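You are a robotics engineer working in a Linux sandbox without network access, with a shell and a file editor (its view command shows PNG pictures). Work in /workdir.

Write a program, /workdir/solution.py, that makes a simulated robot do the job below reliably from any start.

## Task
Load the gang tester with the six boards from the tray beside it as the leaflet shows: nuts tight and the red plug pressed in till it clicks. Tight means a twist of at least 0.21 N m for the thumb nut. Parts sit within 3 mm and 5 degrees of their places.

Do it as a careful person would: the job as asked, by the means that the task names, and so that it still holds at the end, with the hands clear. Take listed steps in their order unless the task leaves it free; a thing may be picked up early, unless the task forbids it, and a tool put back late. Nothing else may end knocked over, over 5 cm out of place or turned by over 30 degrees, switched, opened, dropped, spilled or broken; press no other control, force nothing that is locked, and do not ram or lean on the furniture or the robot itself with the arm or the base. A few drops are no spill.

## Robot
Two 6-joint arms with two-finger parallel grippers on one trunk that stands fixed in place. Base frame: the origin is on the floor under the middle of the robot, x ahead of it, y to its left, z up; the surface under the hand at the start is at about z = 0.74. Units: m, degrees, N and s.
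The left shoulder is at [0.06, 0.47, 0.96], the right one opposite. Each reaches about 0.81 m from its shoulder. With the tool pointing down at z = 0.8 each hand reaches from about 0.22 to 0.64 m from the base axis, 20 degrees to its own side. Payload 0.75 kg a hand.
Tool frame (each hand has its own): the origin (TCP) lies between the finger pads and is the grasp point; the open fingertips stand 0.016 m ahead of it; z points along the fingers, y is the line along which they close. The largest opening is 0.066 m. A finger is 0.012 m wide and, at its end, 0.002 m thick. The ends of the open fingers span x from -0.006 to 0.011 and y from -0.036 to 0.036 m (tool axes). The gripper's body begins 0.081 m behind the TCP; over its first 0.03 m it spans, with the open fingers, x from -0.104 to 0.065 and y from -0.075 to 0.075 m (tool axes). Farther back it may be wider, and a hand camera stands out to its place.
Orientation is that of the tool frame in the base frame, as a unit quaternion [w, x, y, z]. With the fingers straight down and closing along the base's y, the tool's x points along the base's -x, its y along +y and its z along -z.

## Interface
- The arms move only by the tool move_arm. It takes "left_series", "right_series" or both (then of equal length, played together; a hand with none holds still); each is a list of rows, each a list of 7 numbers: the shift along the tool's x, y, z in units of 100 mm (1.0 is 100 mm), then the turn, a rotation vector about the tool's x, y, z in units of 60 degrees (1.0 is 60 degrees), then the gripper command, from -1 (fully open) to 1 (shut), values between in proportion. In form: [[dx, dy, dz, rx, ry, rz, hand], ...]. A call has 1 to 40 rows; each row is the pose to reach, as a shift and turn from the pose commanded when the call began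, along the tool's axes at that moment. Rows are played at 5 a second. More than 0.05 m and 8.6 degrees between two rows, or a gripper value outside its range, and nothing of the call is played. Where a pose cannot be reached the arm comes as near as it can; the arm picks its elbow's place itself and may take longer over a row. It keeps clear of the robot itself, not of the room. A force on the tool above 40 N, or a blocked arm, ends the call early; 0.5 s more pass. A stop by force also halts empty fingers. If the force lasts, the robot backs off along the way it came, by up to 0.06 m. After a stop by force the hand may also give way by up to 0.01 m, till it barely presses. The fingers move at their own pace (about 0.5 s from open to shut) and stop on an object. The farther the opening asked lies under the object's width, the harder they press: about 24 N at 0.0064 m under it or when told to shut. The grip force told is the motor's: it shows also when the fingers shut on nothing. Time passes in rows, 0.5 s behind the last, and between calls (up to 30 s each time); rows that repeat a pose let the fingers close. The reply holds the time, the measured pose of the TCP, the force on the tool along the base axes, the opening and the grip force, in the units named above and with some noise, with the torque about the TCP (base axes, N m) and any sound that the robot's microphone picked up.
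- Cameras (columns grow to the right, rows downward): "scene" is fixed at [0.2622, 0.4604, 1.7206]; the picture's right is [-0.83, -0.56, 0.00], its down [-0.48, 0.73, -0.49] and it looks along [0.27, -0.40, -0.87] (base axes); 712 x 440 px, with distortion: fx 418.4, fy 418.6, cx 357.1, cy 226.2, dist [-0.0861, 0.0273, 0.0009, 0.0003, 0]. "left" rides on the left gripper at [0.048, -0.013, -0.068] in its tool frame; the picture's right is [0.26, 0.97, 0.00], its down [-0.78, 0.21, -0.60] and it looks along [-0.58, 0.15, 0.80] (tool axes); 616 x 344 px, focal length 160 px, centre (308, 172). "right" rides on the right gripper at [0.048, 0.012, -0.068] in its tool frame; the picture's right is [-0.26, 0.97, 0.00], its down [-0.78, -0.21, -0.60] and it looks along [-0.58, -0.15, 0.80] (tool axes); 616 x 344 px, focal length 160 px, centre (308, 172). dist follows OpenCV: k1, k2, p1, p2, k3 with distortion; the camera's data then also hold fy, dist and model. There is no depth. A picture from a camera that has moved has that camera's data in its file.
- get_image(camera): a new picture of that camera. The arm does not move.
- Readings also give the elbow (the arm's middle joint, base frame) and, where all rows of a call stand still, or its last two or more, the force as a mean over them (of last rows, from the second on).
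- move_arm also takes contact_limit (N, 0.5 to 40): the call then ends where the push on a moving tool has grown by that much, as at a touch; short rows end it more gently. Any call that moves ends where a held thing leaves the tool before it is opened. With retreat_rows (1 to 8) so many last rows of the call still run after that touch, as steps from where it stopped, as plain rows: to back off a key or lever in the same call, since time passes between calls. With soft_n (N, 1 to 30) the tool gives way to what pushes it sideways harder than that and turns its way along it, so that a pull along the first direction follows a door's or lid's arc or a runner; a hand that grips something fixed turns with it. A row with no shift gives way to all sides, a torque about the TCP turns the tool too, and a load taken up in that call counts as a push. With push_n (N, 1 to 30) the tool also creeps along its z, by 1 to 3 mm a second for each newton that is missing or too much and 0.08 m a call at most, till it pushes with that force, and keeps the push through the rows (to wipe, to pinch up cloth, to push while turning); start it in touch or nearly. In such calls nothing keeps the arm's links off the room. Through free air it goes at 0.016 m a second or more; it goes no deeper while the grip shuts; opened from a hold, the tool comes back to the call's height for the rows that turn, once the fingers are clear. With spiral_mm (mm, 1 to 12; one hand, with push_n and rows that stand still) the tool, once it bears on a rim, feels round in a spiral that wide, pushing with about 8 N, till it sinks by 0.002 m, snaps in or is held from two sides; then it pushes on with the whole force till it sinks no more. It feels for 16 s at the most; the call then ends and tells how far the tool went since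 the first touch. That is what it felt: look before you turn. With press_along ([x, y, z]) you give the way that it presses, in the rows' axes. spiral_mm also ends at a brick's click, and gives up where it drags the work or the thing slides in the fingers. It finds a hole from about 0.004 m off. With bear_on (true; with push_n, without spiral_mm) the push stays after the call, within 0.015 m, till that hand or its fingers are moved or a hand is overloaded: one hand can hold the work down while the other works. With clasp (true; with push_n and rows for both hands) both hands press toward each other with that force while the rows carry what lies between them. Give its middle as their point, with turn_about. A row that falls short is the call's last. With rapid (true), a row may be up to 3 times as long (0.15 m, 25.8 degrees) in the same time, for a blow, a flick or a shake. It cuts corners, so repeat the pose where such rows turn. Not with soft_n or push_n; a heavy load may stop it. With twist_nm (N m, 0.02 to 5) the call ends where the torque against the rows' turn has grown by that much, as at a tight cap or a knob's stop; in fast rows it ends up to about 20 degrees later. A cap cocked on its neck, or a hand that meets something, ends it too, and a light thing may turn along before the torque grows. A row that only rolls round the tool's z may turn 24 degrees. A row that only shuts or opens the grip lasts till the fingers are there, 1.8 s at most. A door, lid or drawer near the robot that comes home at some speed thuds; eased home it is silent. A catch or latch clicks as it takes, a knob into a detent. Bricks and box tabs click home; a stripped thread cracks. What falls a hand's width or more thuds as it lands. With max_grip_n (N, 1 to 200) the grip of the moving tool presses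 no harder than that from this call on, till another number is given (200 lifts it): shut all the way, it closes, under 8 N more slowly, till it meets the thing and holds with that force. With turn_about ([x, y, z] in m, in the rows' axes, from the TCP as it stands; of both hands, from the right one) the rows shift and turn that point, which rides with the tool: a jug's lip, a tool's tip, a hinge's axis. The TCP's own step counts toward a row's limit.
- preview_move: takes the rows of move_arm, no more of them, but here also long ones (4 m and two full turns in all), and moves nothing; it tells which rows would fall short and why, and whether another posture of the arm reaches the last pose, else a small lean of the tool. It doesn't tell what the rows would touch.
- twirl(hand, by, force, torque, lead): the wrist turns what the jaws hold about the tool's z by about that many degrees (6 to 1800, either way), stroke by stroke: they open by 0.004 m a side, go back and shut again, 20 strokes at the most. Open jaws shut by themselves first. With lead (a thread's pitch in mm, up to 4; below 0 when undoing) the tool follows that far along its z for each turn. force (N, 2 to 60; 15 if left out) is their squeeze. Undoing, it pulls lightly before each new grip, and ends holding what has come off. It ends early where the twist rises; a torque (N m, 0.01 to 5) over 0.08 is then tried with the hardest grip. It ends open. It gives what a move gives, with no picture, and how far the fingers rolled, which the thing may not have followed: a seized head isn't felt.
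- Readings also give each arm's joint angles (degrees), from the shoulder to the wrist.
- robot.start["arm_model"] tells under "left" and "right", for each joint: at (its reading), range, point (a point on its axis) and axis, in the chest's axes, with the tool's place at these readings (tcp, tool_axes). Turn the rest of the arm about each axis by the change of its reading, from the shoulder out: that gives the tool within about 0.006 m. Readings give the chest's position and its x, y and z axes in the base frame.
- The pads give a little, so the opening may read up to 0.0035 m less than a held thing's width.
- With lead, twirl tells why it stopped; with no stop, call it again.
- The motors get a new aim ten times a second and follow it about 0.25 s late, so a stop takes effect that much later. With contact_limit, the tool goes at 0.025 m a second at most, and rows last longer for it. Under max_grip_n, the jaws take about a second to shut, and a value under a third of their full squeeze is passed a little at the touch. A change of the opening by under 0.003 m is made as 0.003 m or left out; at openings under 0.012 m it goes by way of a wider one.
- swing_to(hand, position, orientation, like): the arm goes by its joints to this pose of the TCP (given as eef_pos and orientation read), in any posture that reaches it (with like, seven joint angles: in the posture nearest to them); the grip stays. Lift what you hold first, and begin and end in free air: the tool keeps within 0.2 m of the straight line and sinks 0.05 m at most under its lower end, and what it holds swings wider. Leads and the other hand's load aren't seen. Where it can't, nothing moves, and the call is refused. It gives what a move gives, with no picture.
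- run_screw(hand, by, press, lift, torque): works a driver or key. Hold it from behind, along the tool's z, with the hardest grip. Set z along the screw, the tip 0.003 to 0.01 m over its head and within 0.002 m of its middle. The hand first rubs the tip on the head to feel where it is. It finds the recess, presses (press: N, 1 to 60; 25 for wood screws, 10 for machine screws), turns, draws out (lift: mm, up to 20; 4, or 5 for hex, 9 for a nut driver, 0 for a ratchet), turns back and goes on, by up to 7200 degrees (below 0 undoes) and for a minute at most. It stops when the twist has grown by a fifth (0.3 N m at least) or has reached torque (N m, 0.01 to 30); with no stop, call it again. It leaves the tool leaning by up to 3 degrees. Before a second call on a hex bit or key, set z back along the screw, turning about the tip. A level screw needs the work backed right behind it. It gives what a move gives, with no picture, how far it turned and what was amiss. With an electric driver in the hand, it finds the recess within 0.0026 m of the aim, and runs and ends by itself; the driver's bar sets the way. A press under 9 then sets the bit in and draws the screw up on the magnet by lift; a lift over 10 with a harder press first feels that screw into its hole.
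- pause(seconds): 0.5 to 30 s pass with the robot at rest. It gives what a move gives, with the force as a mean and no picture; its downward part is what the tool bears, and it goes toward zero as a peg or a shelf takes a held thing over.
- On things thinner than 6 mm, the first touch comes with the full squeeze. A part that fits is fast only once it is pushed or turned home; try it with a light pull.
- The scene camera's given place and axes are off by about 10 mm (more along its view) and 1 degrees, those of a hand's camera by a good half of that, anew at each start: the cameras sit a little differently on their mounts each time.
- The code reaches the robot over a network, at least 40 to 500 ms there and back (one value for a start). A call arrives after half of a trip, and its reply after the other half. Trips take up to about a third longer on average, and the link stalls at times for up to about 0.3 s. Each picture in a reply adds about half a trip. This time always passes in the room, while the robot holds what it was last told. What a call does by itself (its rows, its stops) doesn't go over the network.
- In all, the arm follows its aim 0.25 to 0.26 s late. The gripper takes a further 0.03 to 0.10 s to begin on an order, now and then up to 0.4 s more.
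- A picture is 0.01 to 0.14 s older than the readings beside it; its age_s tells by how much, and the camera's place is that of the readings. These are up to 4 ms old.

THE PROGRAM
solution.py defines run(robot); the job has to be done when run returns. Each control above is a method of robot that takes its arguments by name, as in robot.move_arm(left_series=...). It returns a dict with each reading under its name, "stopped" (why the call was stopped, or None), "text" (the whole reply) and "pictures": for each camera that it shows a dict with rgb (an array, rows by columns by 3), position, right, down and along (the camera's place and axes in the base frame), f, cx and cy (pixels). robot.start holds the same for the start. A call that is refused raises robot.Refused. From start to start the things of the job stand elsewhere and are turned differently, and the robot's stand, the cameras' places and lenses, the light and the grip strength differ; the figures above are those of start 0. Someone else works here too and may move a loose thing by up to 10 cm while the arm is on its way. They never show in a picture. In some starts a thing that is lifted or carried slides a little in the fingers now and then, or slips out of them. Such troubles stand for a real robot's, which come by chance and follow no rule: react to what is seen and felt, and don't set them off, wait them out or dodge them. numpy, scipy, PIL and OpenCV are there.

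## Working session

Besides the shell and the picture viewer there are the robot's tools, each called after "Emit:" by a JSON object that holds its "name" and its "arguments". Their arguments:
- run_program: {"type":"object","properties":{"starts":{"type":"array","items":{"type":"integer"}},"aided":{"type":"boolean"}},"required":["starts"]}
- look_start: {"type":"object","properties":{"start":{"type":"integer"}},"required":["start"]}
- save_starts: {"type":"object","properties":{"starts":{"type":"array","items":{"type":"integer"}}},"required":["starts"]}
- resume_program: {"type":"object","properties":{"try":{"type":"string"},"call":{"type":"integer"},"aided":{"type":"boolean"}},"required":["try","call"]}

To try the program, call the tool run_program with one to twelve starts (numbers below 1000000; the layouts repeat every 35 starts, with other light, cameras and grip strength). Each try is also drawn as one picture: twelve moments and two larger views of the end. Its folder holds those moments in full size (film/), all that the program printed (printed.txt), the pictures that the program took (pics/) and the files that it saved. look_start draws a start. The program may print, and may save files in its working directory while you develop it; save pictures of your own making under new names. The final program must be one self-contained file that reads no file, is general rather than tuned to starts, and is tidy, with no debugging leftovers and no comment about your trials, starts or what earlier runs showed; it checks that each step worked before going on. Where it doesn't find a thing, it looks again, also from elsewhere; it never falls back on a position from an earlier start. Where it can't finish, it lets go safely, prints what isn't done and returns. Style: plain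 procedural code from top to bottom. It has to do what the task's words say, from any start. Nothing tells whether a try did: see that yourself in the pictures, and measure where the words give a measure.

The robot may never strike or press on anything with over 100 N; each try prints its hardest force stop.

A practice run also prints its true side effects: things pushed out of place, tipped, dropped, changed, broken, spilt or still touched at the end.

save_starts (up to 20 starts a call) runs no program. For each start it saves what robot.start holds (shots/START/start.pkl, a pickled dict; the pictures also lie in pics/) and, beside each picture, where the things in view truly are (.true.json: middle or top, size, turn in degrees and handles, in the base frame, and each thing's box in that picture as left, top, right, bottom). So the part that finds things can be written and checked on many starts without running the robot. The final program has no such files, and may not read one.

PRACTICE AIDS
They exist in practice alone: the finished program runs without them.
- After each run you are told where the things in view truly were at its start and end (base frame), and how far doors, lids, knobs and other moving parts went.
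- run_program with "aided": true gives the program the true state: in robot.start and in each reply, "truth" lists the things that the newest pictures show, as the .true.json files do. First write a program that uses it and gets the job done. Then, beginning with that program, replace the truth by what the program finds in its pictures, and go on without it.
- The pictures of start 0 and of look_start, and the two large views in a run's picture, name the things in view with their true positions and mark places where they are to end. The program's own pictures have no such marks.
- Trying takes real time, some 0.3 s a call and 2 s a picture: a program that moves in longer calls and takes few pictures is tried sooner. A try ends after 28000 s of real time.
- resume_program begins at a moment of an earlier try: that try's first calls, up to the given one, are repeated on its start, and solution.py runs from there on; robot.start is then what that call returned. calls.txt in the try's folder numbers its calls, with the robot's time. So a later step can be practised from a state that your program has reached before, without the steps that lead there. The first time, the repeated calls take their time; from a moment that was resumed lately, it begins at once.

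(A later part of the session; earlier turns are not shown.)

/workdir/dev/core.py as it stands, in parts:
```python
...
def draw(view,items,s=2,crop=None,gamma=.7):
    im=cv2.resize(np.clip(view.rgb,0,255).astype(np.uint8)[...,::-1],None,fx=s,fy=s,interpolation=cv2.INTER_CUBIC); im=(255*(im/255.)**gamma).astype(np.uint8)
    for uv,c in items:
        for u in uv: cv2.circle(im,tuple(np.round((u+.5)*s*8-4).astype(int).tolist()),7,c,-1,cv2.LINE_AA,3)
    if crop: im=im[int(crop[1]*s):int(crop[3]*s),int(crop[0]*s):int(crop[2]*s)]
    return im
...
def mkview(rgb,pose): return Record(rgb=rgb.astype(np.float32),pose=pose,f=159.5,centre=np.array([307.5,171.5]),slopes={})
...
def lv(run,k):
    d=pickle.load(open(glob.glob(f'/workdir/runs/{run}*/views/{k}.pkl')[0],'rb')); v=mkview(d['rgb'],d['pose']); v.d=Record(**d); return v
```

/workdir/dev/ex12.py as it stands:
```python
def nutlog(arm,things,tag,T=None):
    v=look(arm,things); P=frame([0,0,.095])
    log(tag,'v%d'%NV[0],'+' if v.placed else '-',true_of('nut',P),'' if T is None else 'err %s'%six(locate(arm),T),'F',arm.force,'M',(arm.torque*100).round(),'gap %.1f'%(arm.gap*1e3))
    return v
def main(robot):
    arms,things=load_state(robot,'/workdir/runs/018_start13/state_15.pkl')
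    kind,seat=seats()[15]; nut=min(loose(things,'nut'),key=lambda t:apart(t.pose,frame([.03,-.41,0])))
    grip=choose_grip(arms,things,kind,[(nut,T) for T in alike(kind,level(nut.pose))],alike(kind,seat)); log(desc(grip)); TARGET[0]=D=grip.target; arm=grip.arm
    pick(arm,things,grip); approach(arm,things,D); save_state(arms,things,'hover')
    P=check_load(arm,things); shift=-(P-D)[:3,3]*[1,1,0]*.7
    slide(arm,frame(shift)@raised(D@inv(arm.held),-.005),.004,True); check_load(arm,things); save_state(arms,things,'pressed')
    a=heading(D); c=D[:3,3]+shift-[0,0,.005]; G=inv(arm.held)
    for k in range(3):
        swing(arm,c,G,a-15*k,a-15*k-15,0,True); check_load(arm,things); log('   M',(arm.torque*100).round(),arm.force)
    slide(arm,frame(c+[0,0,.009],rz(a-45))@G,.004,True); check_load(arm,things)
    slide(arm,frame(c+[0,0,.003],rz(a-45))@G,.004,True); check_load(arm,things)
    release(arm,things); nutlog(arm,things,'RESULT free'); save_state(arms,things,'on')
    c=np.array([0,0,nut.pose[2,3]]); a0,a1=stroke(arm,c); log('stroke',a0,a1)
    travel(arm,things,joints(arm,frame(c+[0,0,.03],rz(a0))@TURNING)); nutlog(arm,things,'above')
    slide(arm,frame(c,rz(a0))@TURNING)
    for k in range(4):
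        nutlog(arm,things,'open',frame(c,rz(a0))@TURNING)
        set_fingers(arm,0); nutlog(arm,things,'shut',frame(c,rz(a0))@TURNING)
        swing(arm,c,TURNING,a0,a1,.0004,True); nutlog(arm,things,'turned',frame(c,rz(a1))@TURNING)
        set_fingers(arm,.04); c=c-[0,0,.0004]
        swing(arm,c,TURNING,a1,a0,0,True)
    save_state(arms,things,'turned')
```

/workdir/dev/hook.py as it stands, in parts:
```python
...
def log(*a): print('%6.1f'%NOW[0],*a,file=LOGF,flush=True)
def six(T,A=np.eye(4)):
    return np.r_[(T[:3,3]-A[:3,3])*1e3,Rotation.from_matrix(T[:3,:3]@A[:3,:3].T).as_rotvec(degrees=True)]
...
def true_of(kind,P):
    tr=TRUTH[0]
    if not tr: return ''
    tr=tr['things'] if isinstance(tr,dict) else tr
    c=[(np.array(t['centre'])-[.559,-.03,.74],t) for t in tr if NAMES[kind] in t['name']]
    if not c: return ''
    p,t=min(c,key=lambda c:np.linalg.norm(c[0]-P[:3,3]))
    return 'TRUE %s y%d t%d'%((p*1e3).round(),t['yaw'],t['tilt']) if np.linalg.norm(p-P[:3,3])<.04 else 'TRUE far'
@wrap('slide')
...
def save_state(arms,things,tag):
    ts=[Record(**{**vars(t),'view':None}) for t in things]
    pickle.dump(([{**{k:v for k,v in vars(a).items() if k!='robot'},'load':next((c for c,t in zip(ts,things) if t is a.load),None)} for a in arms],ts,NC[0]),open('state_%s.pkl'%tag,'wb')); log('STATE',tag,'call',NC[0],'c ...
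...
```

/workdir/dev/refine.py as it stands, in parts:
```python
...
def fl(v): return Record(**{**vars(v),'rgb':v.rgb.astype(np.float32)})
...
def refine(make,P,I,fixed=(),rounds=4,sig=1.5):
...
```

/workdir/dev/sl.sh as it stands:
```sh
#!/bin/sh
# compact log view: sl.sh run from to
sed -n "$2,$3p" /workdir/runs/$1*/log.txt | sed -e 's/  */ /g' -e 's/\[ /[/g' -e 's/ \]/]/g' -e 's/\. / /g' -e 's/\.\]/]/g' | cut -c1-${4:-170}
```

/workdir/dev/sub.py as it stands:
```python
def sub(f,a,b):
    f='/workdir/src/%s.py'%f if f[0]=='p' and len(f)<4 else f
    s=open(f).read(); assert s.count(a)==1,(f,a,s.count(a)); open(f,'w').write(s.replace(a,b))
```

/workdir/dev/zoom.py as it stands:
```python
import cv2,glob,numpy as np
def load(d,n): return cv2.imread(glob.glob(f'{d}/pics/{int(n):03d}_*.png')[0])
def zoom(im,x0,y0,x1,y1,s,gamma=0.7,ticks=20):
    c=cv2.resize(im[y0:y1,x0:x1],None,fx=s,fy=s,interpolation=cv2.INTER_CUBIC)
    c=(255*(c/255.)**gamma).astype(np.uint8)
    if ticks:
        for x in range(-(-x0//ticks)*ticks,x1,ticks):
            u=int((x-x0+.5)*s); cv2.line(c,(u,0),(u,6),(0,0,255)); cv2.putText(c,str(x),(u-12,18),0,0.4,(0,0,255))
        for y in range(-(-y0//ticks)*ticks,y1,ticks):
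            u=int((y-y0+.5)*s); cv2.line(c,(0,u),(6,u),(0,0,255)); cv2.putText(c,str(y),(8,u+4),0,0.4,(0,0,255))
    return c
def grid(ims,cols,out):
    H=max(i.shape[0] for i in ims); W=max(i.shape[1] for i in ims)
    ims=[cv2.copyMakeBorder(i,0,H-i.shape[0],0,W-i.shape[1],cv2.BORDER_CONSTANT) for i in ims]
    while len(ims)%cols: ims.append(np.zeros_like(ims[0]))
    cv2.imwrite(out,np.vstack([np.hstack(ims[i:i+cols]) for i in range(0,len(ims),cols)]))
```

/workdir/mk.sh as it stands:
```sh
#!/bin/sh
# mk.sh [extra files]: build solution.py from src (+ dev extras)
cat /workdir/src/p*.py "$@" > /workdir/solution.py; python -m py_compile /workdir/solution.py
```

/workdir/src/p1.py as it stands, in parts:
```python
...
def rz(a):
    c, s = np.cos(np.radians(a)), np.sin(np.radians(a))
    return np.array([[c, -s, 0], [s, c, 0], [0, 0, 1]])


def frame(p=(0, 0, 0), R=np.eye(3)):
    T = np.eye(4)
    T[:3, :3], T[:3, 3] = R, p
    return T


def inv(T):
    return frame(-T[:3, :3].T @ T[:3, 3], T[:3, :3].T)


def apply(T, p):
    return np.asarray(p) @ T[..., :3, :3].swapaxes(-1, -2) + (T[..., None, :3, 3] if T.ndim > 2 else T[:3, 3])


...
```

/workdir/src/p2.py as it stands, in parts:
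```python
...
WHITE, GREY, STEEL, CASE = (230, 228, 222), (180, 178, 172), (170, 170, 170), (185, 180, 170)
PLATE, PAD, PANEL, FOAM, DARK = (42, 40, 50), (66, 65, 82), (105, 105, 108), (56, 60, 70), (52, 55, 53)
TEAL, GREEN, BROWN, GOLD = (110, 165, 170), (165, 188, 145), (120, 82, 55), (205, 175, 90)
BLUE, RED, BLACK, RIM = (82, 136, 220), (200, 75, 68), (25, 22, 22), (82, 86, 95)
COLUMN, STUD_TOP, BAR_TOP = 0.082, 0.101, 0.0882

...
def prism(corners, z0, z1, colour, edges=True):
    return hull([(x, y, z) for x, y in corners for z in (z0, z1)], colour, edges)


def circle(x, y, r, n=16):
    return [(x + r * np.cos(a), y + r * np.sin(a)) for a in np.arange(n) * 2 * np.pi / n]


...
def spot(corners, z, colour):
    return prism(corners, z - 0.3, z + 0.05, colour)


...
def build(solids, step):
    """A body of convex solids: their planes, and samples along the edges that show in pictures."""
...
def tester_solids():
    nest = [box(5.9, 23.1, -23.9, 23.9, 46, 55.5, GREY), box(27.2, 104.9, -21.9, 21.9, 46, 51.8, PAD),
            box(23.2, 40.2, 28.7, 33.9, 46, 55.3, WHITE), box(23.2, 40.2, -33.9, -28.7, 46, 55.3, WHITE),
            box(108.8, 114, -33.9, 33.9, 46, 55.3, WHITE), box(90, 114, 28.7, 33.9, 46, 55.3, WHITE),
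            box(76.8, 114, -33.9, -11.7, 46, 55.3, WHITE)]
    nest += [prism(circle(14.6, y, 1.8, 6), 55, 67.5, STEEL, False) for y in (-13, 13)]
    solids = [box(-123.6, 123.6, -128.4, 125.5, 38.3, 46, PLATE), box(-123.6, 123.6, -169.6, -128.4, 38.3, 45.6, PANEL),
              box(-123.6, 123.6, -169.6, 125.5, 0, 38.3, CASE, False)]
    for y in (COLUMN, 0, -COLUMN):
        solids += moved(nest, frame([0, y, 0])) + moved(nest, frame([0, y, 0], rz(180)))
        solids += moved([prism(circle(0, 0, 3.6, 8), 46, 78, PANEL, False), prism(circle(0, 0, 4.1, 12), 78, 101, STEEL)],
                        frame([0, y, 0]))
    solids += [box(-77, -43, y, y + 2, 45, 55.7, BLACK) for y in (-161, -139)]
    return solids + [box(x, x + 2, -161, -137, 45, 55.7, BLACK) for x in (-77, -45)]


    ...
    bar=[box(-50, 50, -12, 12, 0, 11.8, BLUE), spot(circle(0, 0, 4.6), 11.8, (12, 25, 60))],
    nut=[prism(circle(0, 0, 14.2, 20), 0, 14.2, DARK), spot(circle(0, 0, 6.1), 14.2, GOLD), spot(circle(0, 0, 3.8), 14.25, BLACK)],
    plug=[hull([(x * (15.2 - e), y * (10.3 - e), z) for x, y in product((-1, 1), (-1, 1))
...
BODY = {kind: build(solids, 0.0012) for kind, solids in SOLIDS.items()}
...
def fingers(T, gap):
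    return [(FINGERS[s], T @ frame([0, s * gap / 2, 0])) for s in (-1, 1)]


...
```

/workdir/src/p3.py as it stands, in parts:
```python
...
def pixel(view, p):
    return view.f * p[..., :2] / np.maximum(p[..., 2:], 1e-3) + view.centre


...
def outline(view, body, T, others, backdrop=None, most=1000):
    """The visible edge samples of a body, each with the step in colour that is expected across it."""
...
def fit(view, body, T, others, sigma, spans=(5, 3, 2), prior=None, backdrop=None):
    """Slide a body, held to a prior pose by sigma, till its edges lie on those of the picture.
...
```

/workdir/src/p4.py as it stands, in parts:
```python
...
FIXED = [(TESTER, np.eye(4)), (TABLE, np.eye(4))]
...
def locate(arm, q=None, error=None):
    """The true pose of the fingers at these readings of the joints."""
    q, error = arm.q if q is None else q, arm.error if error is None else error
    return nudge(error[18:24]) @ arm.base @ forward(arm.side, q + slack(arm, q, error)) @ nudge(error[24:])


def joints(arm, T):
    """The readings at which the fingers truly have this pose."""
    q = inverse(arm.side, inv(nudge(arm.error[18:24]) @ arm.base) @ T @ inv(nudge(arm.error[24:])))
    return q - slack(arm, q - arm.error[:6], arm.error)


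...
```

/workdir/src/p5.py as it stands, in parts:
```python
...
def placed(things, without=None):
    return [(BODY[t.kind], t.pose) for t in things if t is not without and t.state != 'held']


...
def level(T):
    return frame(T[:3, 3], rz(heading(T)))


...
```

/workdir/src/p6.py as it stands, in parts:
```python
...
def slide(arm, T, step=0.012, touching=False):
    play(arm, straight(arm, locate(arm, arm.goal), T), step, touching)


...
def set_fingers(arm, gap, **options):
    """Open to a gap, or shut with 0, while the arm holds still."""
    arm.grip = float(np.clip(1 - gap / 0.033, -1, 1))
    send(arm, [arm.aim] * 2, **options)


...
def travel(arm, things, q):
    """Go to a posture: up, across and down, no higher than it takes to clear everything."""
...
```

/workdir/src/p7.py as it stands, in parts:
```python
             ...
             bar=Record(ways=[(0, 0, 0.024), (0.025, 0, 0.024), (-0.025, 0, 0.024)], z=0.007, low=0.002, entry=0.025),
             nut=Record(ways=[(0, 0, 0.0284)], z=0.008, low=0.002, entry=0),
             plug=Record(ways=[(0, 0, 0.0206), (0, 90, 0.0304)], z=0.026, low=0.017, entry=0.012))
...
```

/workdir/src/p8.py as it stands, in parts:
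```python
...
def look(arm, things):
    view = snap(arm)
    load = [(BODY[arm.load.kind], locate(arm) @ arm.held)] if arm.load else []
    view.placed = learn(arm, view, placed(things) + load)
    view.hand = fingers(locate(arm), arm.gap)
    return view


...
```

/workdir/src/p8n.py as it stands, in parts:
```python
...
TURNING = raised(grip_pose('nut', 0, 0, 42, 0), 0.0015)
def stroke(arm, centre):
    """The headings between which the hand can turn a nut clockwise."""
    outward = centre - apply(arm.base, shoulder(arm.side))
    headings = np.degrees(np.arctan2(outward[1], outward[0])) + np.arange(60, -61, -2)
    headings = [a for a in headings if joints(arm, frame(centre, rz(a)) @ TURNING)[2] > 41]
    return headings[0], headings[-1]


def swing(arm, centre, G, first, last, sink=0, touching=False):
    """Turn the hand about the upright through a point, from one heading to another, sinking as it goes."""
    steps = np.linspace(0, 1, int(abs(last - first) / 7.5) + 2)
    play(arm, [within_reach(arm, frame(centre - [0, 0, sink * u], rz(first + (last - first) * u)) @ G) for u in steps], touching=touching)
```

```bash
cd /workdir; dev/sl.sh 019 1 200 | grep -v " look "
```

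```text
 0.0 r c5.3 p-27 flip from [34 -414 -1 83] to [0 0 101 -120]
1022.4 travel r [34 -410 60] err [0.2 1.4 0.4 0.1 -0 -0.2] q [13 55 56 -27 81 118] cpu 0.2
1022.4 update board0 head0 bar0 nut3 plug1 new [] gone [] cpu 0.6
1024.8 slide r by [-7.7 3.1 -23.6] err [0.8 -0.2 -0 -0.1 0.1 -0.2] F [1.1 0.6 2]
1026.9 slide r by [-1 -0.1 -15] err [0.5 -0 0.3 -0.1 0.1 -0.1] F [1.9 0.3 2.5]
1028.2 fingers 0 ->27.0 moved [-0.1 -0.1 -0.9] F [1.8 1.2 4.2]
1030.0 load v3 - 0.93/142 slip [-5.5 -2.7 0.9] off [24.9 -415 -73.5 -0.6 -1.3 -156.9] up -73.2 Fz -5 TRUE [26 -408 37] y-74 t0
1036.7 travel r [-5 -7 153] err [-0.8 0.2 0.4 -0.2 -0.1 0] q [39 53 41 9 62 -24] cpu 0.1
1036.7 load v4 + 0.93/130 slip [0.9 0.3 -0.5] off [-1.7 -0.7 29.2 -0.5 0.4 0.2] up 29.4 Fz 3 TRUE [-6 -5 140] y83 t1
1038.6 slide r by [1.5 0.5 -20.3] err [-0.8 -0 -1.8 -0.2 -0.1 0.1] F [0.7 2.4 2.2]
1038.6 load v5 + 0.93/128 slip [-1.1 -0.5 0.7] off [-0.1 0.9 7.1 0.5 -0.5 0.2] up 7.2 Fz 2 TRUE [-5 -4 118] y83 t1
1038.6 STATE hover call 535 cpu 5 real 569
1038.6 load v6 + 0.94/130 slip [-0.3 -0.1 0.4] off [0.1 1 6.8 0.8 -0.8 0.2] up 7.1 Fz 2 TRUE [-5 -4 118] y83 t1
1041.2 slide r by [0.2 -1.4 -11.6] err [1.2 0.4 3.3 0.1 -0.4 -0] F [-10.3 -8.9 2]
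1041.2 load v7 + 0.85/131 slip [-0.4 0.1 1.7] off [1.6 0 -1.4 1.6 -1.3 -0] up -0.9 Fz 2 TRUE [-4 -5 110] y83 t1
1041.2 STATE pressed call 538 cpu 6 real 574
1043.0 load v8 + 0.93/132 slip [-0.1 -0.2 -0.5] off [-0.1 -0.2 -0.9 -0.4 0 -14.9] up -0.8 Fz -2 TRUE [-6 -4 111] y68 t3
1043.0 M [15 -5 3] [-0.8 -0.3 -1.8]
1044.9 load v9 + 0.96/134 slip [0.3 -0.2 -1.6] off [2.4 -1.3 -1.4 -1.1 1.4 -30.2] up -1.0 Fz 2 TRUE [-4 -3 110] y53 t3
1044.9 M [17 -7 3] [-9.2 -9.3 1.9]
1046.8 load v10 + 0.94/133 slip [0.1 -0 -0.3] off [2.1 -1.2 -1.5 -1.2 1.9 -45] up -1.0 Fz 1 TRUE [-5 -2 110] y38 t3
1046.8 M [10 -8 7] [-8.3 -8.6 1.1]
1049.0 slide r by [-2.4 0.4 5.1] err [1.6 -0.7 2.9 -0.1 -0.3 0.1] F [-0.1 0.9 -4.6]
1049.0 load v11 + 0.94/139 slip [-0.2 -0.1 0.2] off [1.3 -1.4 6.4 -1.4 1.5 -44.8] up 6.9 Fz -5 TRUE [-6 -2 118] y38 t3
1051.2 slide r by [-1.4 0.5 -8.9] err [1 -0.7 0.8 0 -0.4 0.1] F [-0.7 -1.6 4]
1051.2 load v12 + 0.96/134 slip [-0.3 -0.2 0.2] off [1.4 -1.9 -1.7 -1.1 1.1 -44.9] up -1.3 Fz 4 TRUE [-6 -2 110] y38 t3
1053.9 fingers 39 ->38.9 moved [-0.3 0.2 -0.1] F [7.7 7.3 0.5]
1055.7 RELEASED nut 0.18/154 [1.4 -1.9 -1.7 -1.1 1.1 -44.9] up -1.3 TRUE [-22 3 102] y103 t90
1055.7 RESULT free v14 + TRUE [-22 3 102] y103 t90 F [9.5 9.2 -1.9] M [13 -11 3] gap 38.9
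1055.7 STATE on call 553 cpu 9 real 598
1055.7 stroke 89.34777721969367 -6.652222780306332
1061.0 travel r [-0 -7 151] err [-0.4 0 0.8 -0.1 -0.2 -0] q [32 56 41 38 64 -69] cpu 0.1
1061.0 above v15 + TRUE [-22 3 102] y103 t90 F [-0.8 -0.6 1.5] M [-6 1 0] gap 38.9
1062.8 slide r by [0 0.1 -30.2] err [4.6 -1.5 10 0.5 -0.4 -0.9] F [-0.3 -1.9 8.1]
1062.8 open v16 + TRUE [-20 4 102] y101 t84 err [4.4 -1.3 9.8 0.3 -0.4 -0.9] F [-0.3 -1.9 8.1] M [-7 21 12] gap 38.9
1064.6 fingers 0 ->0.0 moved [-3.3 -1 -12.6] F [-0.2 -0.3 1.9]
1064.6 shut v17 + TRUE [-14 5 102] y88 t59 err [1.3 -2.2 -2.9 -0.4 0.1 -0.1] F [-0.2 -0.3 1.9] M [-9 5 9] gap 0.0
1068.7 turned v18 + TRUE [-13 13 100] y74 t37 err [3.9 -4.4 2.1 0.2 -0.2 -0.5] F [-4.1 -5.9 1.3] M [6 5 0] gap 0.0
1070.8 fingers 40 ->40.0 moved [0.1 0 0.2] F [-5.2 -7.8 -0.2]
1074.2 open v19 + TRUE far err [-1.3 1.8 1.1 0 -0.3 0.2] F [-4.3 -3.4 0] M [-5 -3 1] gap 40.0
1075.9 fingers 0 ->0.0 moved [-0 0.1 0] F [-11.6 -6.7 0.4]
1075.9 shut v20 + TRUE far err [-1.3 1.8 0.9 -0 -0.4 0.4] F [-11.6 -6.7 0.4] M [10 -9 -9] gap 0.0
1080.0 turned v21 + TRUE far err [-0 -1.9 -0.3 -0.1 -0.1 -0.2] F [-8.4 -10.7 0.3] M [5 -8 11] gap 0.0
1082.5 fingers 40 ->40.0 moved [0.1 0 0.4] F [-4.4 -6.2 0.2]
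1086.0 open v22 + TRUE far err [-0.3 0.4 1.1 -0.1 -0.2 -0.2] F [-10.7 -7.8 0.6] M [-2 -15 -9] gap 40.0
1087.7 fingers 0 ->0.0 moved [0 0.3 0.2] F [-6.7 -3.7 1.8]
1087.7 shut v23 + TRUE far err [-0.3 0.7 1.3 0.1 -0.2 -0.1] F [-6.7 -3.7 1.8] M [-5 0 0] gap 0.0
1091.7 turned v24 + TRUE far err [-0.5 -0.8 -1 -0.3 -0 -0.2] F [-3.3 -2.8 4.9] M [-5 14 -7] gap 0.0
1093.8 fingers 40 ->40.0 moved [-0.3 0.3 0.1] F [-4.5 -6.6 -0.1]
1097.2 open v25 + TRUE far err [-1.1 1 2 0 -0 -0.1] F [-10.2 -6.1 1.2] M [-2 -14 -11] gap 40.0
1099.0 fingers 0 ->0.0 moved [-0.1 0.5 0.3] F [-2.8 -2.6 0.6]
1099.0 shut v26 + TRUE far err [-1.3 1.6 2.3 0.2 -0.2 0.1] F [-2.8 -2.6 0.6] M [-7 4 5] gap 0.0
1103.0 turned v27 + TRUE far err [-0.4 -0.2 -0.4 0 0.1 -0.2] F [-9.6 -11 2] M [2 -6 5] gap 0.0
1105.6 fingers 40 ->40.0 moved [0.2 0.2 0.3] F [-4.8 -5.7 0.1]
1109.0 STATE turned call 585 cpu 15 real 656
```

```bash
cd /workdir/dev; cat > t44.py <<'E'
from core import *
ims=[]
for k in (2,3,5,7):
    v=lv('019',k); d=v.d
    tr=d.truth['things'] if isinstance(d.truth,dict) else d.truth
    t=[t for t in tr if 'nut' in t['name']][0]; c=np.array(t['centre'])-[.559,-.03,.74]; print(k,t['size'],t['foot_top_z'],c)
    P=frame(c-[0,0,.007]); u=pixel(v,apply(inv(v.pose),c)); e=outline(v,BODY['nut'],P,fingers(d.T,d.gap),(150,150,150))
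    items=[(e.uv[::2],(0,0,255))]
    if d.load: items.append((outline(v,BODY['nut'],d.T@d.held,fingers(d.T,d.gap),(150,150,150)).uv[::2],(0,255,0)))
    x,y=int(u[0]),int(u[1]); crop=(x-50,y-45,x+50,y+55)
    ims.append(np.vstack([draw(v,[],3,crop,.5),draw(v,items,3,crop,.5)]))
cv2.imwrite('/workdir/v/a.png',np.hstack(ims))
E
python t44.py
```

```text
2 [0.03, 0.03, 0.015] [0.74, 0.755] [ 0.03 -0.41  0.01]
3 [0.03, 0.03, 0.015] [0.769, 0.784] [ 0.03 -0.41  0.04]
5 [0.03, 0.03, 0.015] [0.851, 0.866] [-0.01 -0.    0.12]
7 [0.03, 0.03, 0.015] [0.842, 0.858] [-0.   -0.01  0.11]
```

View /workdir/v/a.png

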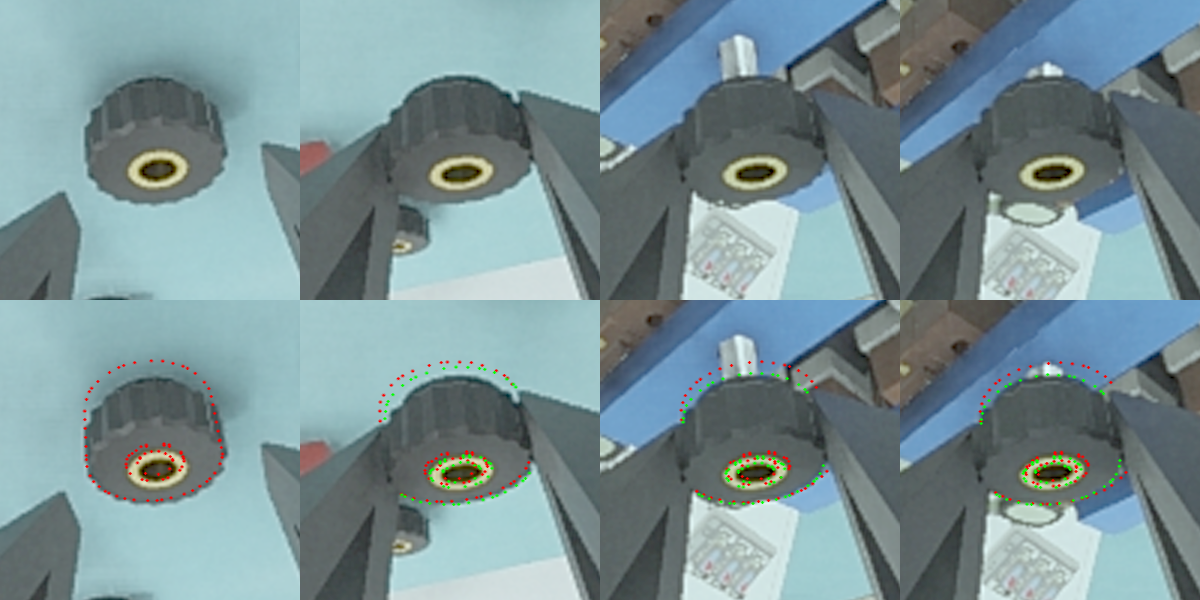

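```bash
cd /workdir/dev; cat refine.py; cat rb.py | head -40; cat > t45.py <<'E'
from core import *
ims=[]
for k in (14,15,16,17):
    v=lv('019',k); d=v.d
    tr=d.truth['things'] if isinstance(d.truth,dict) else d.truth
    t=[t for t in tr if 'nut' in t['name']][0]; c=np.array(t['centre'])-[.559,-.03,.74]
    u=pixel(v,apply(inv(v.pose),c))
    x,y=int(u[0]),int(u[1]); crop=(x-50,y-50,x+50,y+50)
    ims.append(draw(v,[],3,crop,.5)[::-1,::-1])
cv2.imwrite('/workdir/v/a.png',np.hstack(ims))
E
python t45.py
```

```text
from core import *
from scipy.spatial import cKDTree
import sys
O=np.array([.559,-.03,.74])
def instances(kind,runs,zs,far=.17,every=1):
    out=[]; SE=[S for k,S in seats() if k==kind]
    for f in [f for r in runs for f in sorted(glob.glob(f'/workdir/runs/{r}/views/*.pkl'))][::every]:
        d=Record(**pickle.load(open(f,'rb'))); v=mkview(d.rgb,d.pose); v.rgb=d.rgb; th=[Record(kind=a,state=b,pose=c) for a,b,c in d.things if c is not None]
        hand=fingers(d.T,d.gap)+([(BODY[d.load],d.T@d.held)] if d.load else [])
        for t in th:
            if t.kind!=kind or np.linalg.norm(t.pose[:3,3]-d.pose[:3,3])>far: continue
            tr=[x for x in d.truth or [] if kind in x['name'] and np.linalg.norm((np.array(x['centre'])-O-t.pose[:3,3])[:2])<.008]
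            if not tr or tr[0]['tilt']>0 or round(tr[0]['centre'][2],3) not in zs: continue
            S=min(SE,key=lambda S:apart(S,t.pose)); sit=apart(S,t.pose)<.01
            P=level(t.pose)
            if sit: P=S if kind in('board','head') else frame(S[:3,3],P[:3,:3])
            out.append(Record(v=v,P=P,P0=P,sit=sit,sc=FIXED+hand+placed(th,t),f=f))
    return out
def fl(v): return Record(**{**vars(v),'rgb':v.rgb.astype(np.float32)})
def evaluate(body,I,kind):
    E=[]
    for i in I:
        if i.sit:
            f=fit(fl(i.v),body,i.P0,i.sc,[.01]*3+[5]*3)
            if f.count>250*(kind in('board','head')): c=body.corners*[1,1,0]; E.append(np.r_[between(i.P0,f.pose)*[1e3,1e3,1e3,1,1,1],1e3*(apply(f.pose,c)-apply(i.P0,c))[:,2].max(),f.share,f.count])
    E=np.array(E); print(len(E),'mean',E.mean(0),'\n   std',E.std(0),'up pct',np.percentile(E[:,6],[1,10,50,90,99])); return E
def refine(make,P,I,fixed=(),rounds=4,sig=1.5):
    keys=[k for k in P if k not in fixed]; P0=dict(P)
    for it in range(rounds):
        body=build(make(P),.0012); D=[]
        for k in keys:
            b=build(make({**P,k:P[k]+.02}),.0012); tree=cKDTree(np.c_[b.point,b.solid,b.n1*1e-3+b.n2*1e-3]); dist,j=tree.query(np.c_[body.point,body.solid,body.n1*1e-3+body.n2*1e-3])
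            D.append((b.point[j]-body.point)/.02)
        D=np.array(D); D-=(D*body.tangent).sum(2,keepdims=True)*body.tangent; D[np.linalg.norm(D,axis=2)>.004]=0; tree=cKDTree(body.point)
        A=np.eye(len(keys))/sig**2; g=np.array([P[k]-P0[k] for k in keys])/sig**2; tot=[]
        for i in I:
            v=fl(i.v); sigma=np.array([.002,.002,.00005,.03,.03,2] if i.sit else [.01,.01,.0005,.08,.08,10])
            f=fit(v,body,i.P,i.sc,sigma,(3,2),i.P0); i.P=f.pose
            if f.count<150 or f.share<.6: continue
            e=outline(v,body,i.P,i.sc); target,clear=measure(v,e,2); C=inv(v.pose)@i.P; p=apply(C,e.point); miss=((pixel(v,p)-target)*e.normal).sum(1)
            pull=np.c_[e.normal,-(e.normal*p[:,:2]).sum(1)/p[:,2]]*v.f/p[:,2:]@C[:3,:3]; J=np.c_[pull,np.radians(np.cross(e.point,pull))]
            K=np.einsum('knc,nc->nk',D[:,tree.query(e.point)[1]],pull); w=clear/(1+(miss/1.2)**2)**2
            JJ=np.linalg.inv(J.T@(J*w[:,None])+np.diag(1/sigma**2)); JK=J.T@(K*w[:,None]); gj=J.T@(w*miss)+between(i.P0,i.P)/sigma**2
            A+=(K.T@(K*w[:,None])-JK.T@JJ@JK)*.05; g+=(K.T@(w*miss)-JK.T@JJ@gj)*.05; tot.append((np.sqrt((w*miss**2).sum()/w.sum()),f.share))
        st=-np.linalg.solve(A,g)*1.2; P={**P,**{k:P[k]+s for k,s in zip(keys,st)}}; print(it,len(tot),np.mean(tot,0),np.abs(st).max())
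    print({k:round(float(x),1) for k,x in P.items()}); return P
def rounded(x,y,a,b,r):
    return [(x+s*(a-r+r*np.cos(u)),y+t*(b-r+r*np.sin(u))) for u in np.linspace(0,np.pi/2,5) for s in(-1,1) for t in(-1,1)]
from refine import *
I=instances('board',['015*'],(.797,.777,.745),every=2); print(len(I),sum(i.sit for i in I))
evaluate(BODY['board'],I,'board')
P=dict(L0=42,L1=42,W=28,nx=10.2,ny=-11,bt=1.6,ox=27.3,oy=8.3,oa=12.6,ob=18.2,orr=11,oz=6.3,bev=1,ia=8.4,ib=13.8,ir=7,c0=-1.7,c1=10.5,c2=-27.3,c3=-13.3,cz=6.8,u0=-19.7,u1=-11.7,u2=8,u3=16.1,v0=-29.2,v1=-24.7,v2=-11,v3=-4.9,w0=0.3,w1=4.2,w2=16.5,w3=21.3,uz=2.2)
def make(p):
    g=Record(**p)
    return [prism([(-g.L0,-g.W+3),(-g.L0+3,-g.W),(g.nx,-g.W),(g.nx,g.W),(-g.L0+3,g.W),(-g.L0,g.W-3)],0,g.bt,GREEN),
      prism([(g.nx,g.ny),(g.L1-3,g.ny),(g.L1,g.ny+3),(g.L1,g.W-3),(g.L1-3,g.W),(g.nx,g.W)],0,g.bt,GREEN),
      prism(rounded(g.ox,g.oy,g.oa,g.ob,g.orr),g.bt,g.oz,DARK),spot(rounded(g.ox,g.oy,g.ia,g.ib,g.ir),g.oz,(170,190,160)),
      box(g.c0,g.c1,g.c2,g.c3,g.bt,g.cz,DARK),box(g.u0,g.u1,g.u2,g.u3,g.bt,g.uz,DARK),box(g.v0,g.v1,g.v2,g.v3,g.bt,g.uz,DARK),box(g.w0,g.w1,g.w2,g.w3,g.bt,g.uz,DARK)]
P=refine(make,P,I,fixed=('bt','bev','L0'),rounds=5); E=evaluate(build(make(P),.0012),I,'board')
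```

View /workdir/v/a.png

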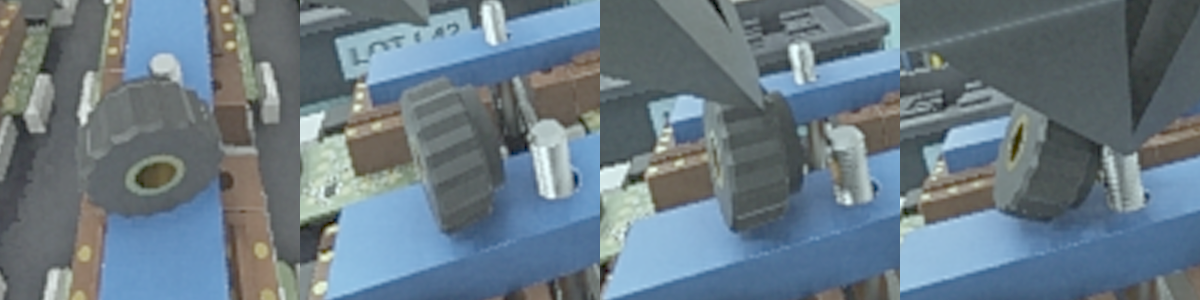

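```bash
cd /workdir/dev; sed -i 's/if f.count<150 or f.share<.6: continue/if f.count<getattr(i,"least",150) or f.share<.6: continue/; s/v=fl(i.v); sigma=np.array(\(.*\))$/v=fl(i.v); sigma=np.array(getattr(i,"sigma",None) or (\1))/' refine.py; cat > rn.py <<'E'
from refine import *
def inst(kind,h,pats,far=.16):
    I=[]
    for f in [f for r in pats for f in sorted(glob.glob(f'/workdir/runs/{r}/views/*.pkl'))]:
        d=Record(**pickle.load(open(f,'rb'))); v=mkview(d.rgb,d.pose); v.rgb=d.rgb; th=[Record(kind=a,state=b,pose=c) for a,b,c in d.things]
        hand=fingers(d.T,d.gap)
        if d.load==kind:
            tr=[x for x in d.truth if kind in x['name'] and np.linalg.norm(np.array(x['centre'])-O-d.T[:3,3])<.03]
            if tr:
                P=frame(np.array(tr[0]['centre'])-O-[0,0,h/2],(d.T@d.held)[:3,:3] if kind!='nut' else np.eye(3)); I.append(Record(v=v,P=P,P0=P,sit=0,sc=FIXED+hand+placed(th),f=f,sigma=[.0012]*3+[1,1,.1 if kind=='nut' else 2],least=50,held=1))
            continue
        if d.load: hand=hand+[(BODY[d.load],d.T@d.held)]
        for t in th:
            if t.kind==kind and t.state=='loose' and t.pose[2,3]<.01 and np.linalg.norm(t.pose[:3,3]-d.pose[:3,3])<far:
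                P=level(t.pose); P[2,3]=0; I.append(Record(v=v,P=P,P0=P,sit=0,sc=FIXED+hand+placed(th,t),f=f,sigma=[.01,.01,.002,.5,.5,.1 if kind=='nut' else 10],least=50,held=0))
    return I
if __name__=='__main__':
    I=inst('nut',.015,['019*','018*','017*']); print(len(I),sum(i.held for i in I))
    def make(p):
        g=Record(**p); return [prism(circle(0,0,g.R,20),g.z0,g.z1,DARK),prism(circle(0,0,g.r),0,g.z0,DARK),spot(circle(0,0,g.gold),g.z1,GOLD),spot(circle(0,0,g.hole),g.z1+.05,BLACK)]
    P=refine(make,dict(R=14.5,z0=4.5,z1=15,r=10,gold=6,hole=3.9),I,fixed=('z1',),rounds=6)
    b=build(make(P),.0012)
    for i in I:
        if i.held:
            f=fit(fl(i.v),b,i.P0,i.sc,[.004]*3+[1,1,.1]); print(i.f[-7:],'%.2f/%d'%(f.share,f.count),(f.pose-i.P0)[:3,3]*1e3)
    E=np.array([np.r_[fit(fl(i.v),b,i.P,i.sc,[.01]*3+[.5,.5,.1]).pose[2,3]*1e3] for i in I if not i.held]); print(np.percentile(E,[10,25,50,75,90]))
E
python rn.py
```

```text
15 10
0 14 [0.44 0.88] 0.6177636133627596
1 14 [0.36 0.94] 0.3074486064652607
2 14 [0.32 0.94] 0.055446365217965074
3 14 [0.31 0.94] 0.014336220414868641
4 14 [0.31 0.94] 0.00507704248323932
5 14 [0.31 0.94] 0.0008809610899597998
{'R': 13.7, 'z0': 3.9, 'z1': 15.0, 'r': 11.0, 'gold': 6.0, 'hole': 3.9}
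/10.pkl 0.98/133 [ 1.    0.45 -0.06]
/11.pkl 0.97/139 [ 0.94  0.27 -0.  ]
/12.pkl 0.99/133 [ 0.98 -0.12 -0.09]
s/3.pkl 0.99/139 [ 0.7  -0.65  0.54]
s/4.pkl 0.96/129 [ 1.06  0.36 -0.24]
s/5.pkl 1.00/124 [ 0.71 -0.36  0.31]
s/6.pkl 1.00/123 [ 0.67 -0.46  0.14]
s/7.pkl 0.91/123 [ 0.62 -0.76  0.32]
s/8.pkl 0.98/124 [ 0.23 -0.37 -0.05]
s/9.pkl 1.00/134 [ 0.41 -0.47  0.15]
[-0.9   1.1   1.19  4.41  4.44]
```

```bash
cd /workdir; python - <<'E'
import sys; sys.path.insert(0,'dev')
from sub import sub
sub('p2','nut=[prism(circle(0, 0, 14.2, 20), 0, 14.2, DARK), spot(circle(0, 0, 6.1), 14.2, GOLD), spot(circle(0, 0, 3.8), 14.25, BLACK)],',
 '''nut=[prism(circle(0, 0, 13.7, 20), 3.9, 15, DARK), prism(circle(0, 0, 11), 0, 3.9, DARK),
         spot(circle(0, 0, 6), 15, GOLD), spot(circle(0, 0, 3.9), 15.05, BLACK)],''')
sub('p2','0.082, 0.101, 0.0882','0.082, 0.1025, 0.0882')
sub('p2','78, 101, STEEL','78, 102.5, STEEL')
sub('p7','ways=[(0, 0, 0.0284)], z=0.008','ways=[(0, 0, 0.0276)], z=0.0095')
sub('dev/hook.py','[.559,-.03,.74]','[.5585,-.0298,.74]')
sub('dev/hook.py',"(p*1e3).round(),t['yaw']","(p*1e3).round(1),t['yaw']")
sub('dev/refine.py','[.559,-.03,.74]','[.5585,-.0298,.74]')
sub('dev/ex12.py',"    c=np.array([0,0,nut.pose[2,3]])","    if 't0' not in true_of('nut',nut.pose) and 't1' not in true_of('nut',nut.pose)[-3:] and 't2' not in true_of('nut',nut.pose)[-3:]: return\n    c=np.array([0,0,nut.pose[2,3]])")
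E
./mk.sh dev/hook.py dev/ex12.py
```

```text
(no output)
```

Emit:
{"name": "resume_program", "arguments": {"try": "runs/018_start13", "call": 521, "aided": true}}

```text
start 13: the program ran to its end; ended at 1105 s after 64 calls; force stops 0; side effects: none; picture: runs/020_start13/film.png
truly, at the start (base frame, m): untested board middle [0.559, 0.39, 0.777], turned -91.0 degrees; probe head middle [0.393, -0.248, 0.751], turned -74.0 degrees; untested board middle [0.558, 0.316, 0.777], turned -91.0 degrees; probe head middle [0.347, -0.332, 0.751], turned -102.0 degrees; untested board middle [0.558, 0.242, 0.777], turned -91.0 degrees; probe head middle [0.425, -0.412, 0.751], turned -54.0 degrees; untested board middle [0.455, 0.391, 0.777], turned -91.0 degrees; probe head middle [0.522, -0.27, 0.751], turned -97.0 degrees; untested board middle [0.454, 0.317, 0.777], turned -91.0 degrees; probe head middle [0.593, -0.267, 0.751], turned -83.0 degrees; untested board middle [0.454, 0.243, 0.777], turned -91.0 degrees; probe head middle [0.527, -0.336, 0.751], turned -96.0 degrees; clamp bar middle [0.687, -0.27, 0.746], turned -101.0 degrees; clamp bar middle [0.648, -0.333, 0.746], turned -92.0 degrees; clamp bar middle [0.69, -0.382, 0.746], turned -91.0 degrees; thumb nut middle [0.585, -0.438, 0.747], turned -74.0 degrees
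truly, at the end (base frame, m): untested board middle [0.625, -0.112, 0.797], turned -90.0 degrees; probe head middle [0.591, -0.112, 0.809], turned -90.0 degrees; untested board middle [0.493, -0.029, 0.797], turned 90.0 degrees; probe head middle [0.525, -0.112, 0.809], turned 90.0 degrees; untested board middle [0.493, -0.111, 0.797], turned 90.0 degrees; probe head middle [0.525, 0.052, 0.809], turned 90.0 degrees; untested board middle [0.493, 0.051, 0.797], turned 90.0 degrees; probe head middle [0.591, -0.03, 0.809], turned -91.0 degrees; untested board middle [0.625, 0.051, 0.797], turned -90.0 degrees; probe head middle [0.591, 0.052, 0.809], turned -90.0 degrees; untested board middle [0.625, -0.029, 0.797], turned -90.0 degrees; probe head middle [0.526, -0.03, 0.809], turned 90.0 degrees; clamp bar middle [0.559, 0.051, 0.822], turned 90.0 degrees; clamp bar middle [0.559, -0.029, 0.822], turned -90.0 degrees; clamp bar middle [0.559, -0.111, 0.822], turned -90.0 degrees; thumb nut middle [0.558, -0.03, 0.841], turned -119.0 degrees
```

```bash
cd /workdir; dev/sl.sh 020 1 200 | grep -v " look "
```

```text
 0.0 r c5.3 p30 from [34 -414 -1 23] to [0 0 102 60]
1019.4 travel r [31 -415 60] err [0 -0.2 0.3 -0.2 0 0.1] q [-1 34 99 31 23 -51] cpu 0.2
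1019.4 update board0 head0 bar0 nut3 plug1 new [] gone [] cpu 0.7
1021.9 slide r by [-7.7 4.3 -22.2] err [0.6 -1 -0.6 -0.2 -0 -0.2] F [0.1 -0.2 2.4]
1024.0 slide r by [-0.8 1 -15] err [-0.3 -0.2 -0.5 -0 -0.1 -0.1] F [0.6 0 3]
1025.2 fingers 0 ->28.9 moved [-0.6 -0.3 -1.2] F [-1.1 -0.9 3.8]
1027.0 load v3 - 0.97/149 slip [0.2 -0.6 0.8] off [25.5 -408.9 -72.9 -1 0.8 -36.9] up -72.6 Fz -6 TRUE [25.5 -408.2 36] y-74 t0
1032.5 travel r [-2 -4 151] err [-2 1 0.7 -0.2 0.1 -0] q [39 50 49 12 54 -27] cpu 0.1
1032.5 load v4 + 0.92/138 slip [-0.3 0.1 0] off [-2 0.8 29.5 -0 0.2 0.2] up 29.5 Fz 1 TRUE [-2.5 1.8 139] y-37 t1
1034.4 slide r by [1.9 -0.8 -20.5] err [-1.1 0.4 0.1 0 -0 0.3] F [-0.3 0.2 2]
1034.4 load v5 + 0.92/146 slip [-0.3 0.1 0.4] off [-1.5 0 9.3 -0.3 0.2 0.2] up 9.3 Fz 2 TRUE [-1.5 0.8 119] y-37 t1
1034.4 STATE hover call 535 cpu 5 real 29
1034.4 load v6 + 0.92/145 slip [0.1 -0 0] off [-1.6 -0 9.1 -0.3 0.2 0.1] up 9.2 Fz 2 TRUE [-1.5 0.8 119] y-37 t1
1037.2 slide r by [2.6 -0.1 -14.1] err [-1.2 -0.8 -2 -0.2 0.2 0.1] F [0.6 -0.2 5.8]
1037.2 load v7 + 0.92/127 slip [0 -0.2 0.7] off [-0.2 -0.7 -6.5 -1 0.5 0.1] up -6.3 Fz 6 TRUE [-0.5 -0.2 103] y-38 t0
1037.2 STATE pressed call 538 cpu 6 real 34
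1039.2 load v8 + 0.96/138 slip [-0.2 -0 0.9] off [-0.5 -0.5 -6.9 -0.8 0.7 -14.7] up -6.7 Fz -3 TRUE [-0.5 -0.2 103] y-53 t0
1039.2 M [-5 21 3] [7.5 7.1 -3]
1040.9 load v9 + 0.94/134 slip [0.2 -0 -0.9] off [-0.5 -0.1 -7 -0.4 0.4 -30.5] up -6.8 Fz 1 TRUE [-0.5 -0.2 103] y-69 t0
1040.9 M [24 6 5] [-11 -10.2 0.8]
1042.7 load v10 + 0.90/144 slip [0 -0.1 0.5] off [-0.5 0 -7.1 -0.4 0.8 -45.3] up -6.9 Fz 0 TRUE [-0.5 -0.2 103] y-84 t0
1042.7 M [18 9 10] [-9.1 -10.3 0]
1045.0 slide r by [1.5 0 11] err [-1.8 -0.3 -10.7 -0.1 0.5 -0.1] F [9.2 7 -14.8]
1045.0 load v11 + 0.89/143 slip [-0.2 0.1 -0.1] off [-1 -0.1 -6.9 -0.4 0.8 -45.1] up -6.7 Fz -15 TRUE [-0.5 -0.2 103] y-84 t0
1047.1 slide r by [1.7 0.1 4.8] err [-1.6 0 -4.9 -0.2 0.2 -0] F [-5.6 -4.8 -0.9]
1047.1 load v12 + 0.89/144 slip [0.2 -0.2 0.4] off [-0.6 -0.1 -7.1 -0.6 1 -45.1] up -6.8 Fz -1 TRUE [-0.5 -0.2 103] y-84 t0
1050.2 fingers 40 ->40.3 moved [-0 0.1 0.1] F [-2 -3.3 -0.4]
1052.0 RELEASED nut 0.78/157 [-3.7 -0.7 -4.7 -2 1.8 -45.4] up -4.1 TRUE [-0.5 -0.2 103] y-84 t0
1052.0 RESULT free v14 + TRUE [-0.5 -0.2 103] y-84 t0 F [5.6 5.9 -3] M [6 -7 2] gap 40.3
1052.0 STATE on call 553 cpu 9 real 60
1052.0 stroke 89.34777721969367 -6.652222780306332
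1057.4 travel r [-0 -6 150] err [-0.2 0.3 1.3 -0.1 -0.3 0.1] q [32 57 40 38 64 -70] cpu 0.2
1057.4 above v15 + TRUE [-0.5 -0.2 103] y-84 t0 F [1 0.2 2.6] M [-13 4 13] gap 40.3
1059.3 slide r by [0.2 -0.6 -30.5] err [0 0 1.1 -0.1 -0.2 -0] F [1.2 0.2 2.1]
1059.3 open v16 + TRUE [-0.5 -0.2 103] y-84 t0 err [0.1 0.5 1 -0.3 -0.4 -0] F [1.2 0.2 2.1] M [-14 9 13] gap 40.3
1061.0 fingers 0 ->28.9 moved [-0.3 0.2 -0.8] F [-8.2 -5.2 3.4]
1061.0 shut v17 + TRUE [-0.5 -0.2 103] y-84 t0 err [-0.1 0.7 0.3 -0.1 -0.4 0.1] F [-8.2 -5.2 3.4] M [-3 -22 -12] gap 28.9
1065.0 turned v18 + TRUE [-0.5 -0.2 103] y-179 t0 err [0.3 -0.2 0.3 0.5 0.1 -0.5] F [-6.7 -9.8 0.2] M [39 2 12] gap 28.5
1067.1 fingers 40 ->39.6 moved [0.1 0 0.1] F [-4.4 -6.9 -0.2]
1070.6 open v19 + TRUE [-0.5 -0.2 103] y-179 t0 err [-0.7 0.5 1.3 0 -0.2 -0.3] F [-11 -6.1 0.8] M [-2 -11 -7] gap 39.6
1072.4 fingers 0 ->28.9 moved [0.5 0.1 0.1] F [-10.8 -6.8 1.4]
1072.4 shut v20 + TRUE [-0.5 -0.2 103] y-180 t0 err [-0.2 0.6 1.4 0.1 -0.2 0.1] F [-10.8 -6.8 1.4] M [-6 -18 -11] gap 28.9
1076.3 turned v21 + TRUE [-0.5 -0.2 102] y84 t0 err [0 -0.2 1.5 0.7 -0.1 -0.3] F [-6.4 -9.1 1.4] M [40 -9 16] gap 28.9
1078.6 fingers 40 ->40.0 moved [-0 -0.1 0.1] F [-4.5 -7.2 -0.1]
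1082.0 open v22 + TRUE [-0.5 -0.2 102] y84 t0 err [0 0.5 2.4 -0 -0.2 -0.1] F [-11.2 -6.3 1.7] M [10 -11 -11] gap 40.0
1083.8 fingers 0 ->28.5 moved [-0.1 0.2 -0.1] F [2 0.9 1.3]
1083.8 shut v23 + TRUE [-0.5 -0.2 102] y84 t0 err [-0 0.7 2.4 0.2 -0.3 0.3] F [2 0.9 1.3] M [-14 11 9] gap 28.5
1087.8 turned v24 + TRUE [-0.5 -0.2 102] y-13 t0 err [0.3 -0.1 2.4 0.3 0 -0.2] F [-7.4 -9.8 2.1] M [19 -13 14] gap 28.9
1090.0 fingers 40 ->40.0 moved [-0 0 0.1] F [-4.7 -6.5 0.2]
1093.4 open v25 + TRUE [-0.5 -0.2 102] y-13 t0 err [-0.3 0.6 1.7 0 -0 -0.1] F [-10.7 -6.1 0.7] M [-3 -14 -11] gap 40.0
1095.2 fingers 0 ->26.6 moved [0.2 -0.3 0] F [-8.2 -5.6 2.2]
1095.2 shut v26 + TRUE [-0.5 -0.2 102] y-22 t0 err [0 0 1.5 0.1 -0.2 0.2] F [-8.2 -5.6 2.2] M [-12 -17 -8] gap 26.6
1099.3 turned v27 + TRUE [-0.5 -0.2 101] y-119 t0 err [-0.5 -0 1.8 0.5 -0.1 -0.4] F [-10.7 -12.3 3.4] M [25 5 8] gap 26.6
1101.8 fingers 40 ->40.0 moved [-0 -0.1 0.2] F [-5.4 -7 -0.6]
1105.3 STATE turned call 585 cpu 15 real 122
```

```bash
cd /workdir; python - <<'E'
s=open('dev/ex12.py').read()
s=s[:s.index("    c=np.array([0,0,nut.pose[2,3]])")]
s=s.replace("    if 't0' not in true_of('nut',nut.pose) and 't1' not in true_of('nut',nut.pose)[-3:] and 't2' not in true_of('nut',nut.pose)[-3:]: return\n","")
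s+='''    c=np.array([0,0,.0955]); a0,a1=stroke(arm,c); log('stroke',a0,a1)
    travel(arm,things,joints(arm,frame(c+[0,0,.03],rz(a0))@TURNING)); nutlog(arm,things,'above')
    slide(arm,frame(c,rz(a0))@TURNING)
    for k in range(34):
        if k in(16,18,20): save_state(arms,things,'k%d'%k)
        set_fingers(arm,0); g=arm.gap
        for j in range(3):
            b0,b1=a0+(a1-a0)*j/3,a0+(a1-a0)*(j+1)/3
            swing(arm,c,TURNING,b0,b1,0,True); T=locate(arm); log('    s',k,j,'Mz %.2f Mt %.2f'%(arm.torque[2],-arm.torque@T[:3,2]),'dq',(arm.q-arm.goal)[3:].round(2)*10,'yaw %.2f'%six(T,frame(c,rz(b1))@TURNING)[5])
        v=look(arm,things); f=fit(v,BODY['nut'],frame(c),FIXED+v.hand+placed(things,nut),[.0003,.0003,.003,.1,.1,.1])
        log('K',k,'+' if v.placed else '-',true_of('nut',frame(c)),'fit %.2f/%d'%(f.share,f.count),f.pose[:3,3]*1e3,'gap %.1f %.1f'%(g*1e3,arm.gap*1e3),'F',arm.force)
        set_fingers(arm,.04); c[2]=max(c[2]-.00036,.0882)
        swing(arm,c,TURNING,a1,a0,0,True)
    save_state(arms,things,'turned')
'''
open('dev/ex12.py','w').write(s)
E
./mk.sh dev/hook.py dev/ex12.py
```

```text
(no output)
```

Emit:
{"name": "resume_program", "arguments": {"try": "runs/018_start13", "call": 521, "aided": true}}

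```text
start 13: the program ran to its end; ended at 1489 s after 274 calls; force stops 0; side effects: none; picture: runs/021_start13/film.png
truly, at the start (base frame, m): untested board middle [0.559, 0.39, 0.777], turned -91.0 degrees; probe head middle [0.393, -0.248, 0.751], turned -74.0 degrees; untested board middle [0.558, 0.316, 0.777], turned -91.0 degrees; probe head middle [0.347, -0.332, 0.751], turned -102.0 degrees; untested board middle [0.558, 0.242, 0.777], turned -91.0 degrees; probe head middle [0.425, -0.412, 0.751], turned -54.0 degrees; untested board middle [0.455, 0.391, 0.777], turned -91.0 degrees; probe head middle [0.522, -0.27, 0.751], turned -97.0 degrees; untested board middle [0.454, 0.317, 0.777], turned -91.0 degrees; probe head middle [0.593, -0.267, 0.751], turned -83.0 degrees; untested board middle [0.454, 0.243, 0.777], turned -91.0 degrees; probe head middle [0.527, -0.336, 0.751], turned -96.0 degrees; clamp bar middle [0.687, -0.27, 0.746], turned -101.0 degrees; clamp bar middle [0.648, -0.333, 0.746], turned -92.0 degrees; clamp bar middle [0.69, -0.382, 0.746], turned -91.0 degrees; thumb nut middle [0.585, -0.438, 0.747], turned -74.0 degrees
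truly, at the end (base frame, m): untested board middle [0.625, -0.112, 0.797], turned -90.0 degrees; probe head middle [0.591, -0.112, 0.809], turned -90.0 degrees; untested board middle [0.493, -0.029, 0.797], turned 90.0 degrees; probe head middle [0.525, -0.112, 0.809], turned 90.0 degrees; untested board middle [0.493, -0.111, 0.797], turned 90.0 degrees; probe head middle [0.525, 0.052, 0.809], turned 90.0 degrees; untested board middle [0.493, 0.051, 0.797], turned 90.0 degrees; probe head middle [0.591, -0.03, 0.808], turned -91.0 degrees; untested board middle [0.625, 0.051, 0.797], turned -90.0 degrees; probe head middle [0.591, 0.052, 0.809], turned -90.0 degrees; untested board middle [0.625, -0.029, 0.797], turned -90.0 degrees; probe head middle [0.525, -0.031, 0.809], turned 91.0 degrees; clamp bar middle [0.559, 0.051, 0.822], turned 90.0 degrees; clamp bar middle [0.559, -0.031, 0.822], turned -89.0 degrees; clamp bar middle [0.559, -0.111, 0.822], turned -90.0 degrees; thumb nut middle [0.558, -0.03, 0.835], turned -81.0 degrees
```

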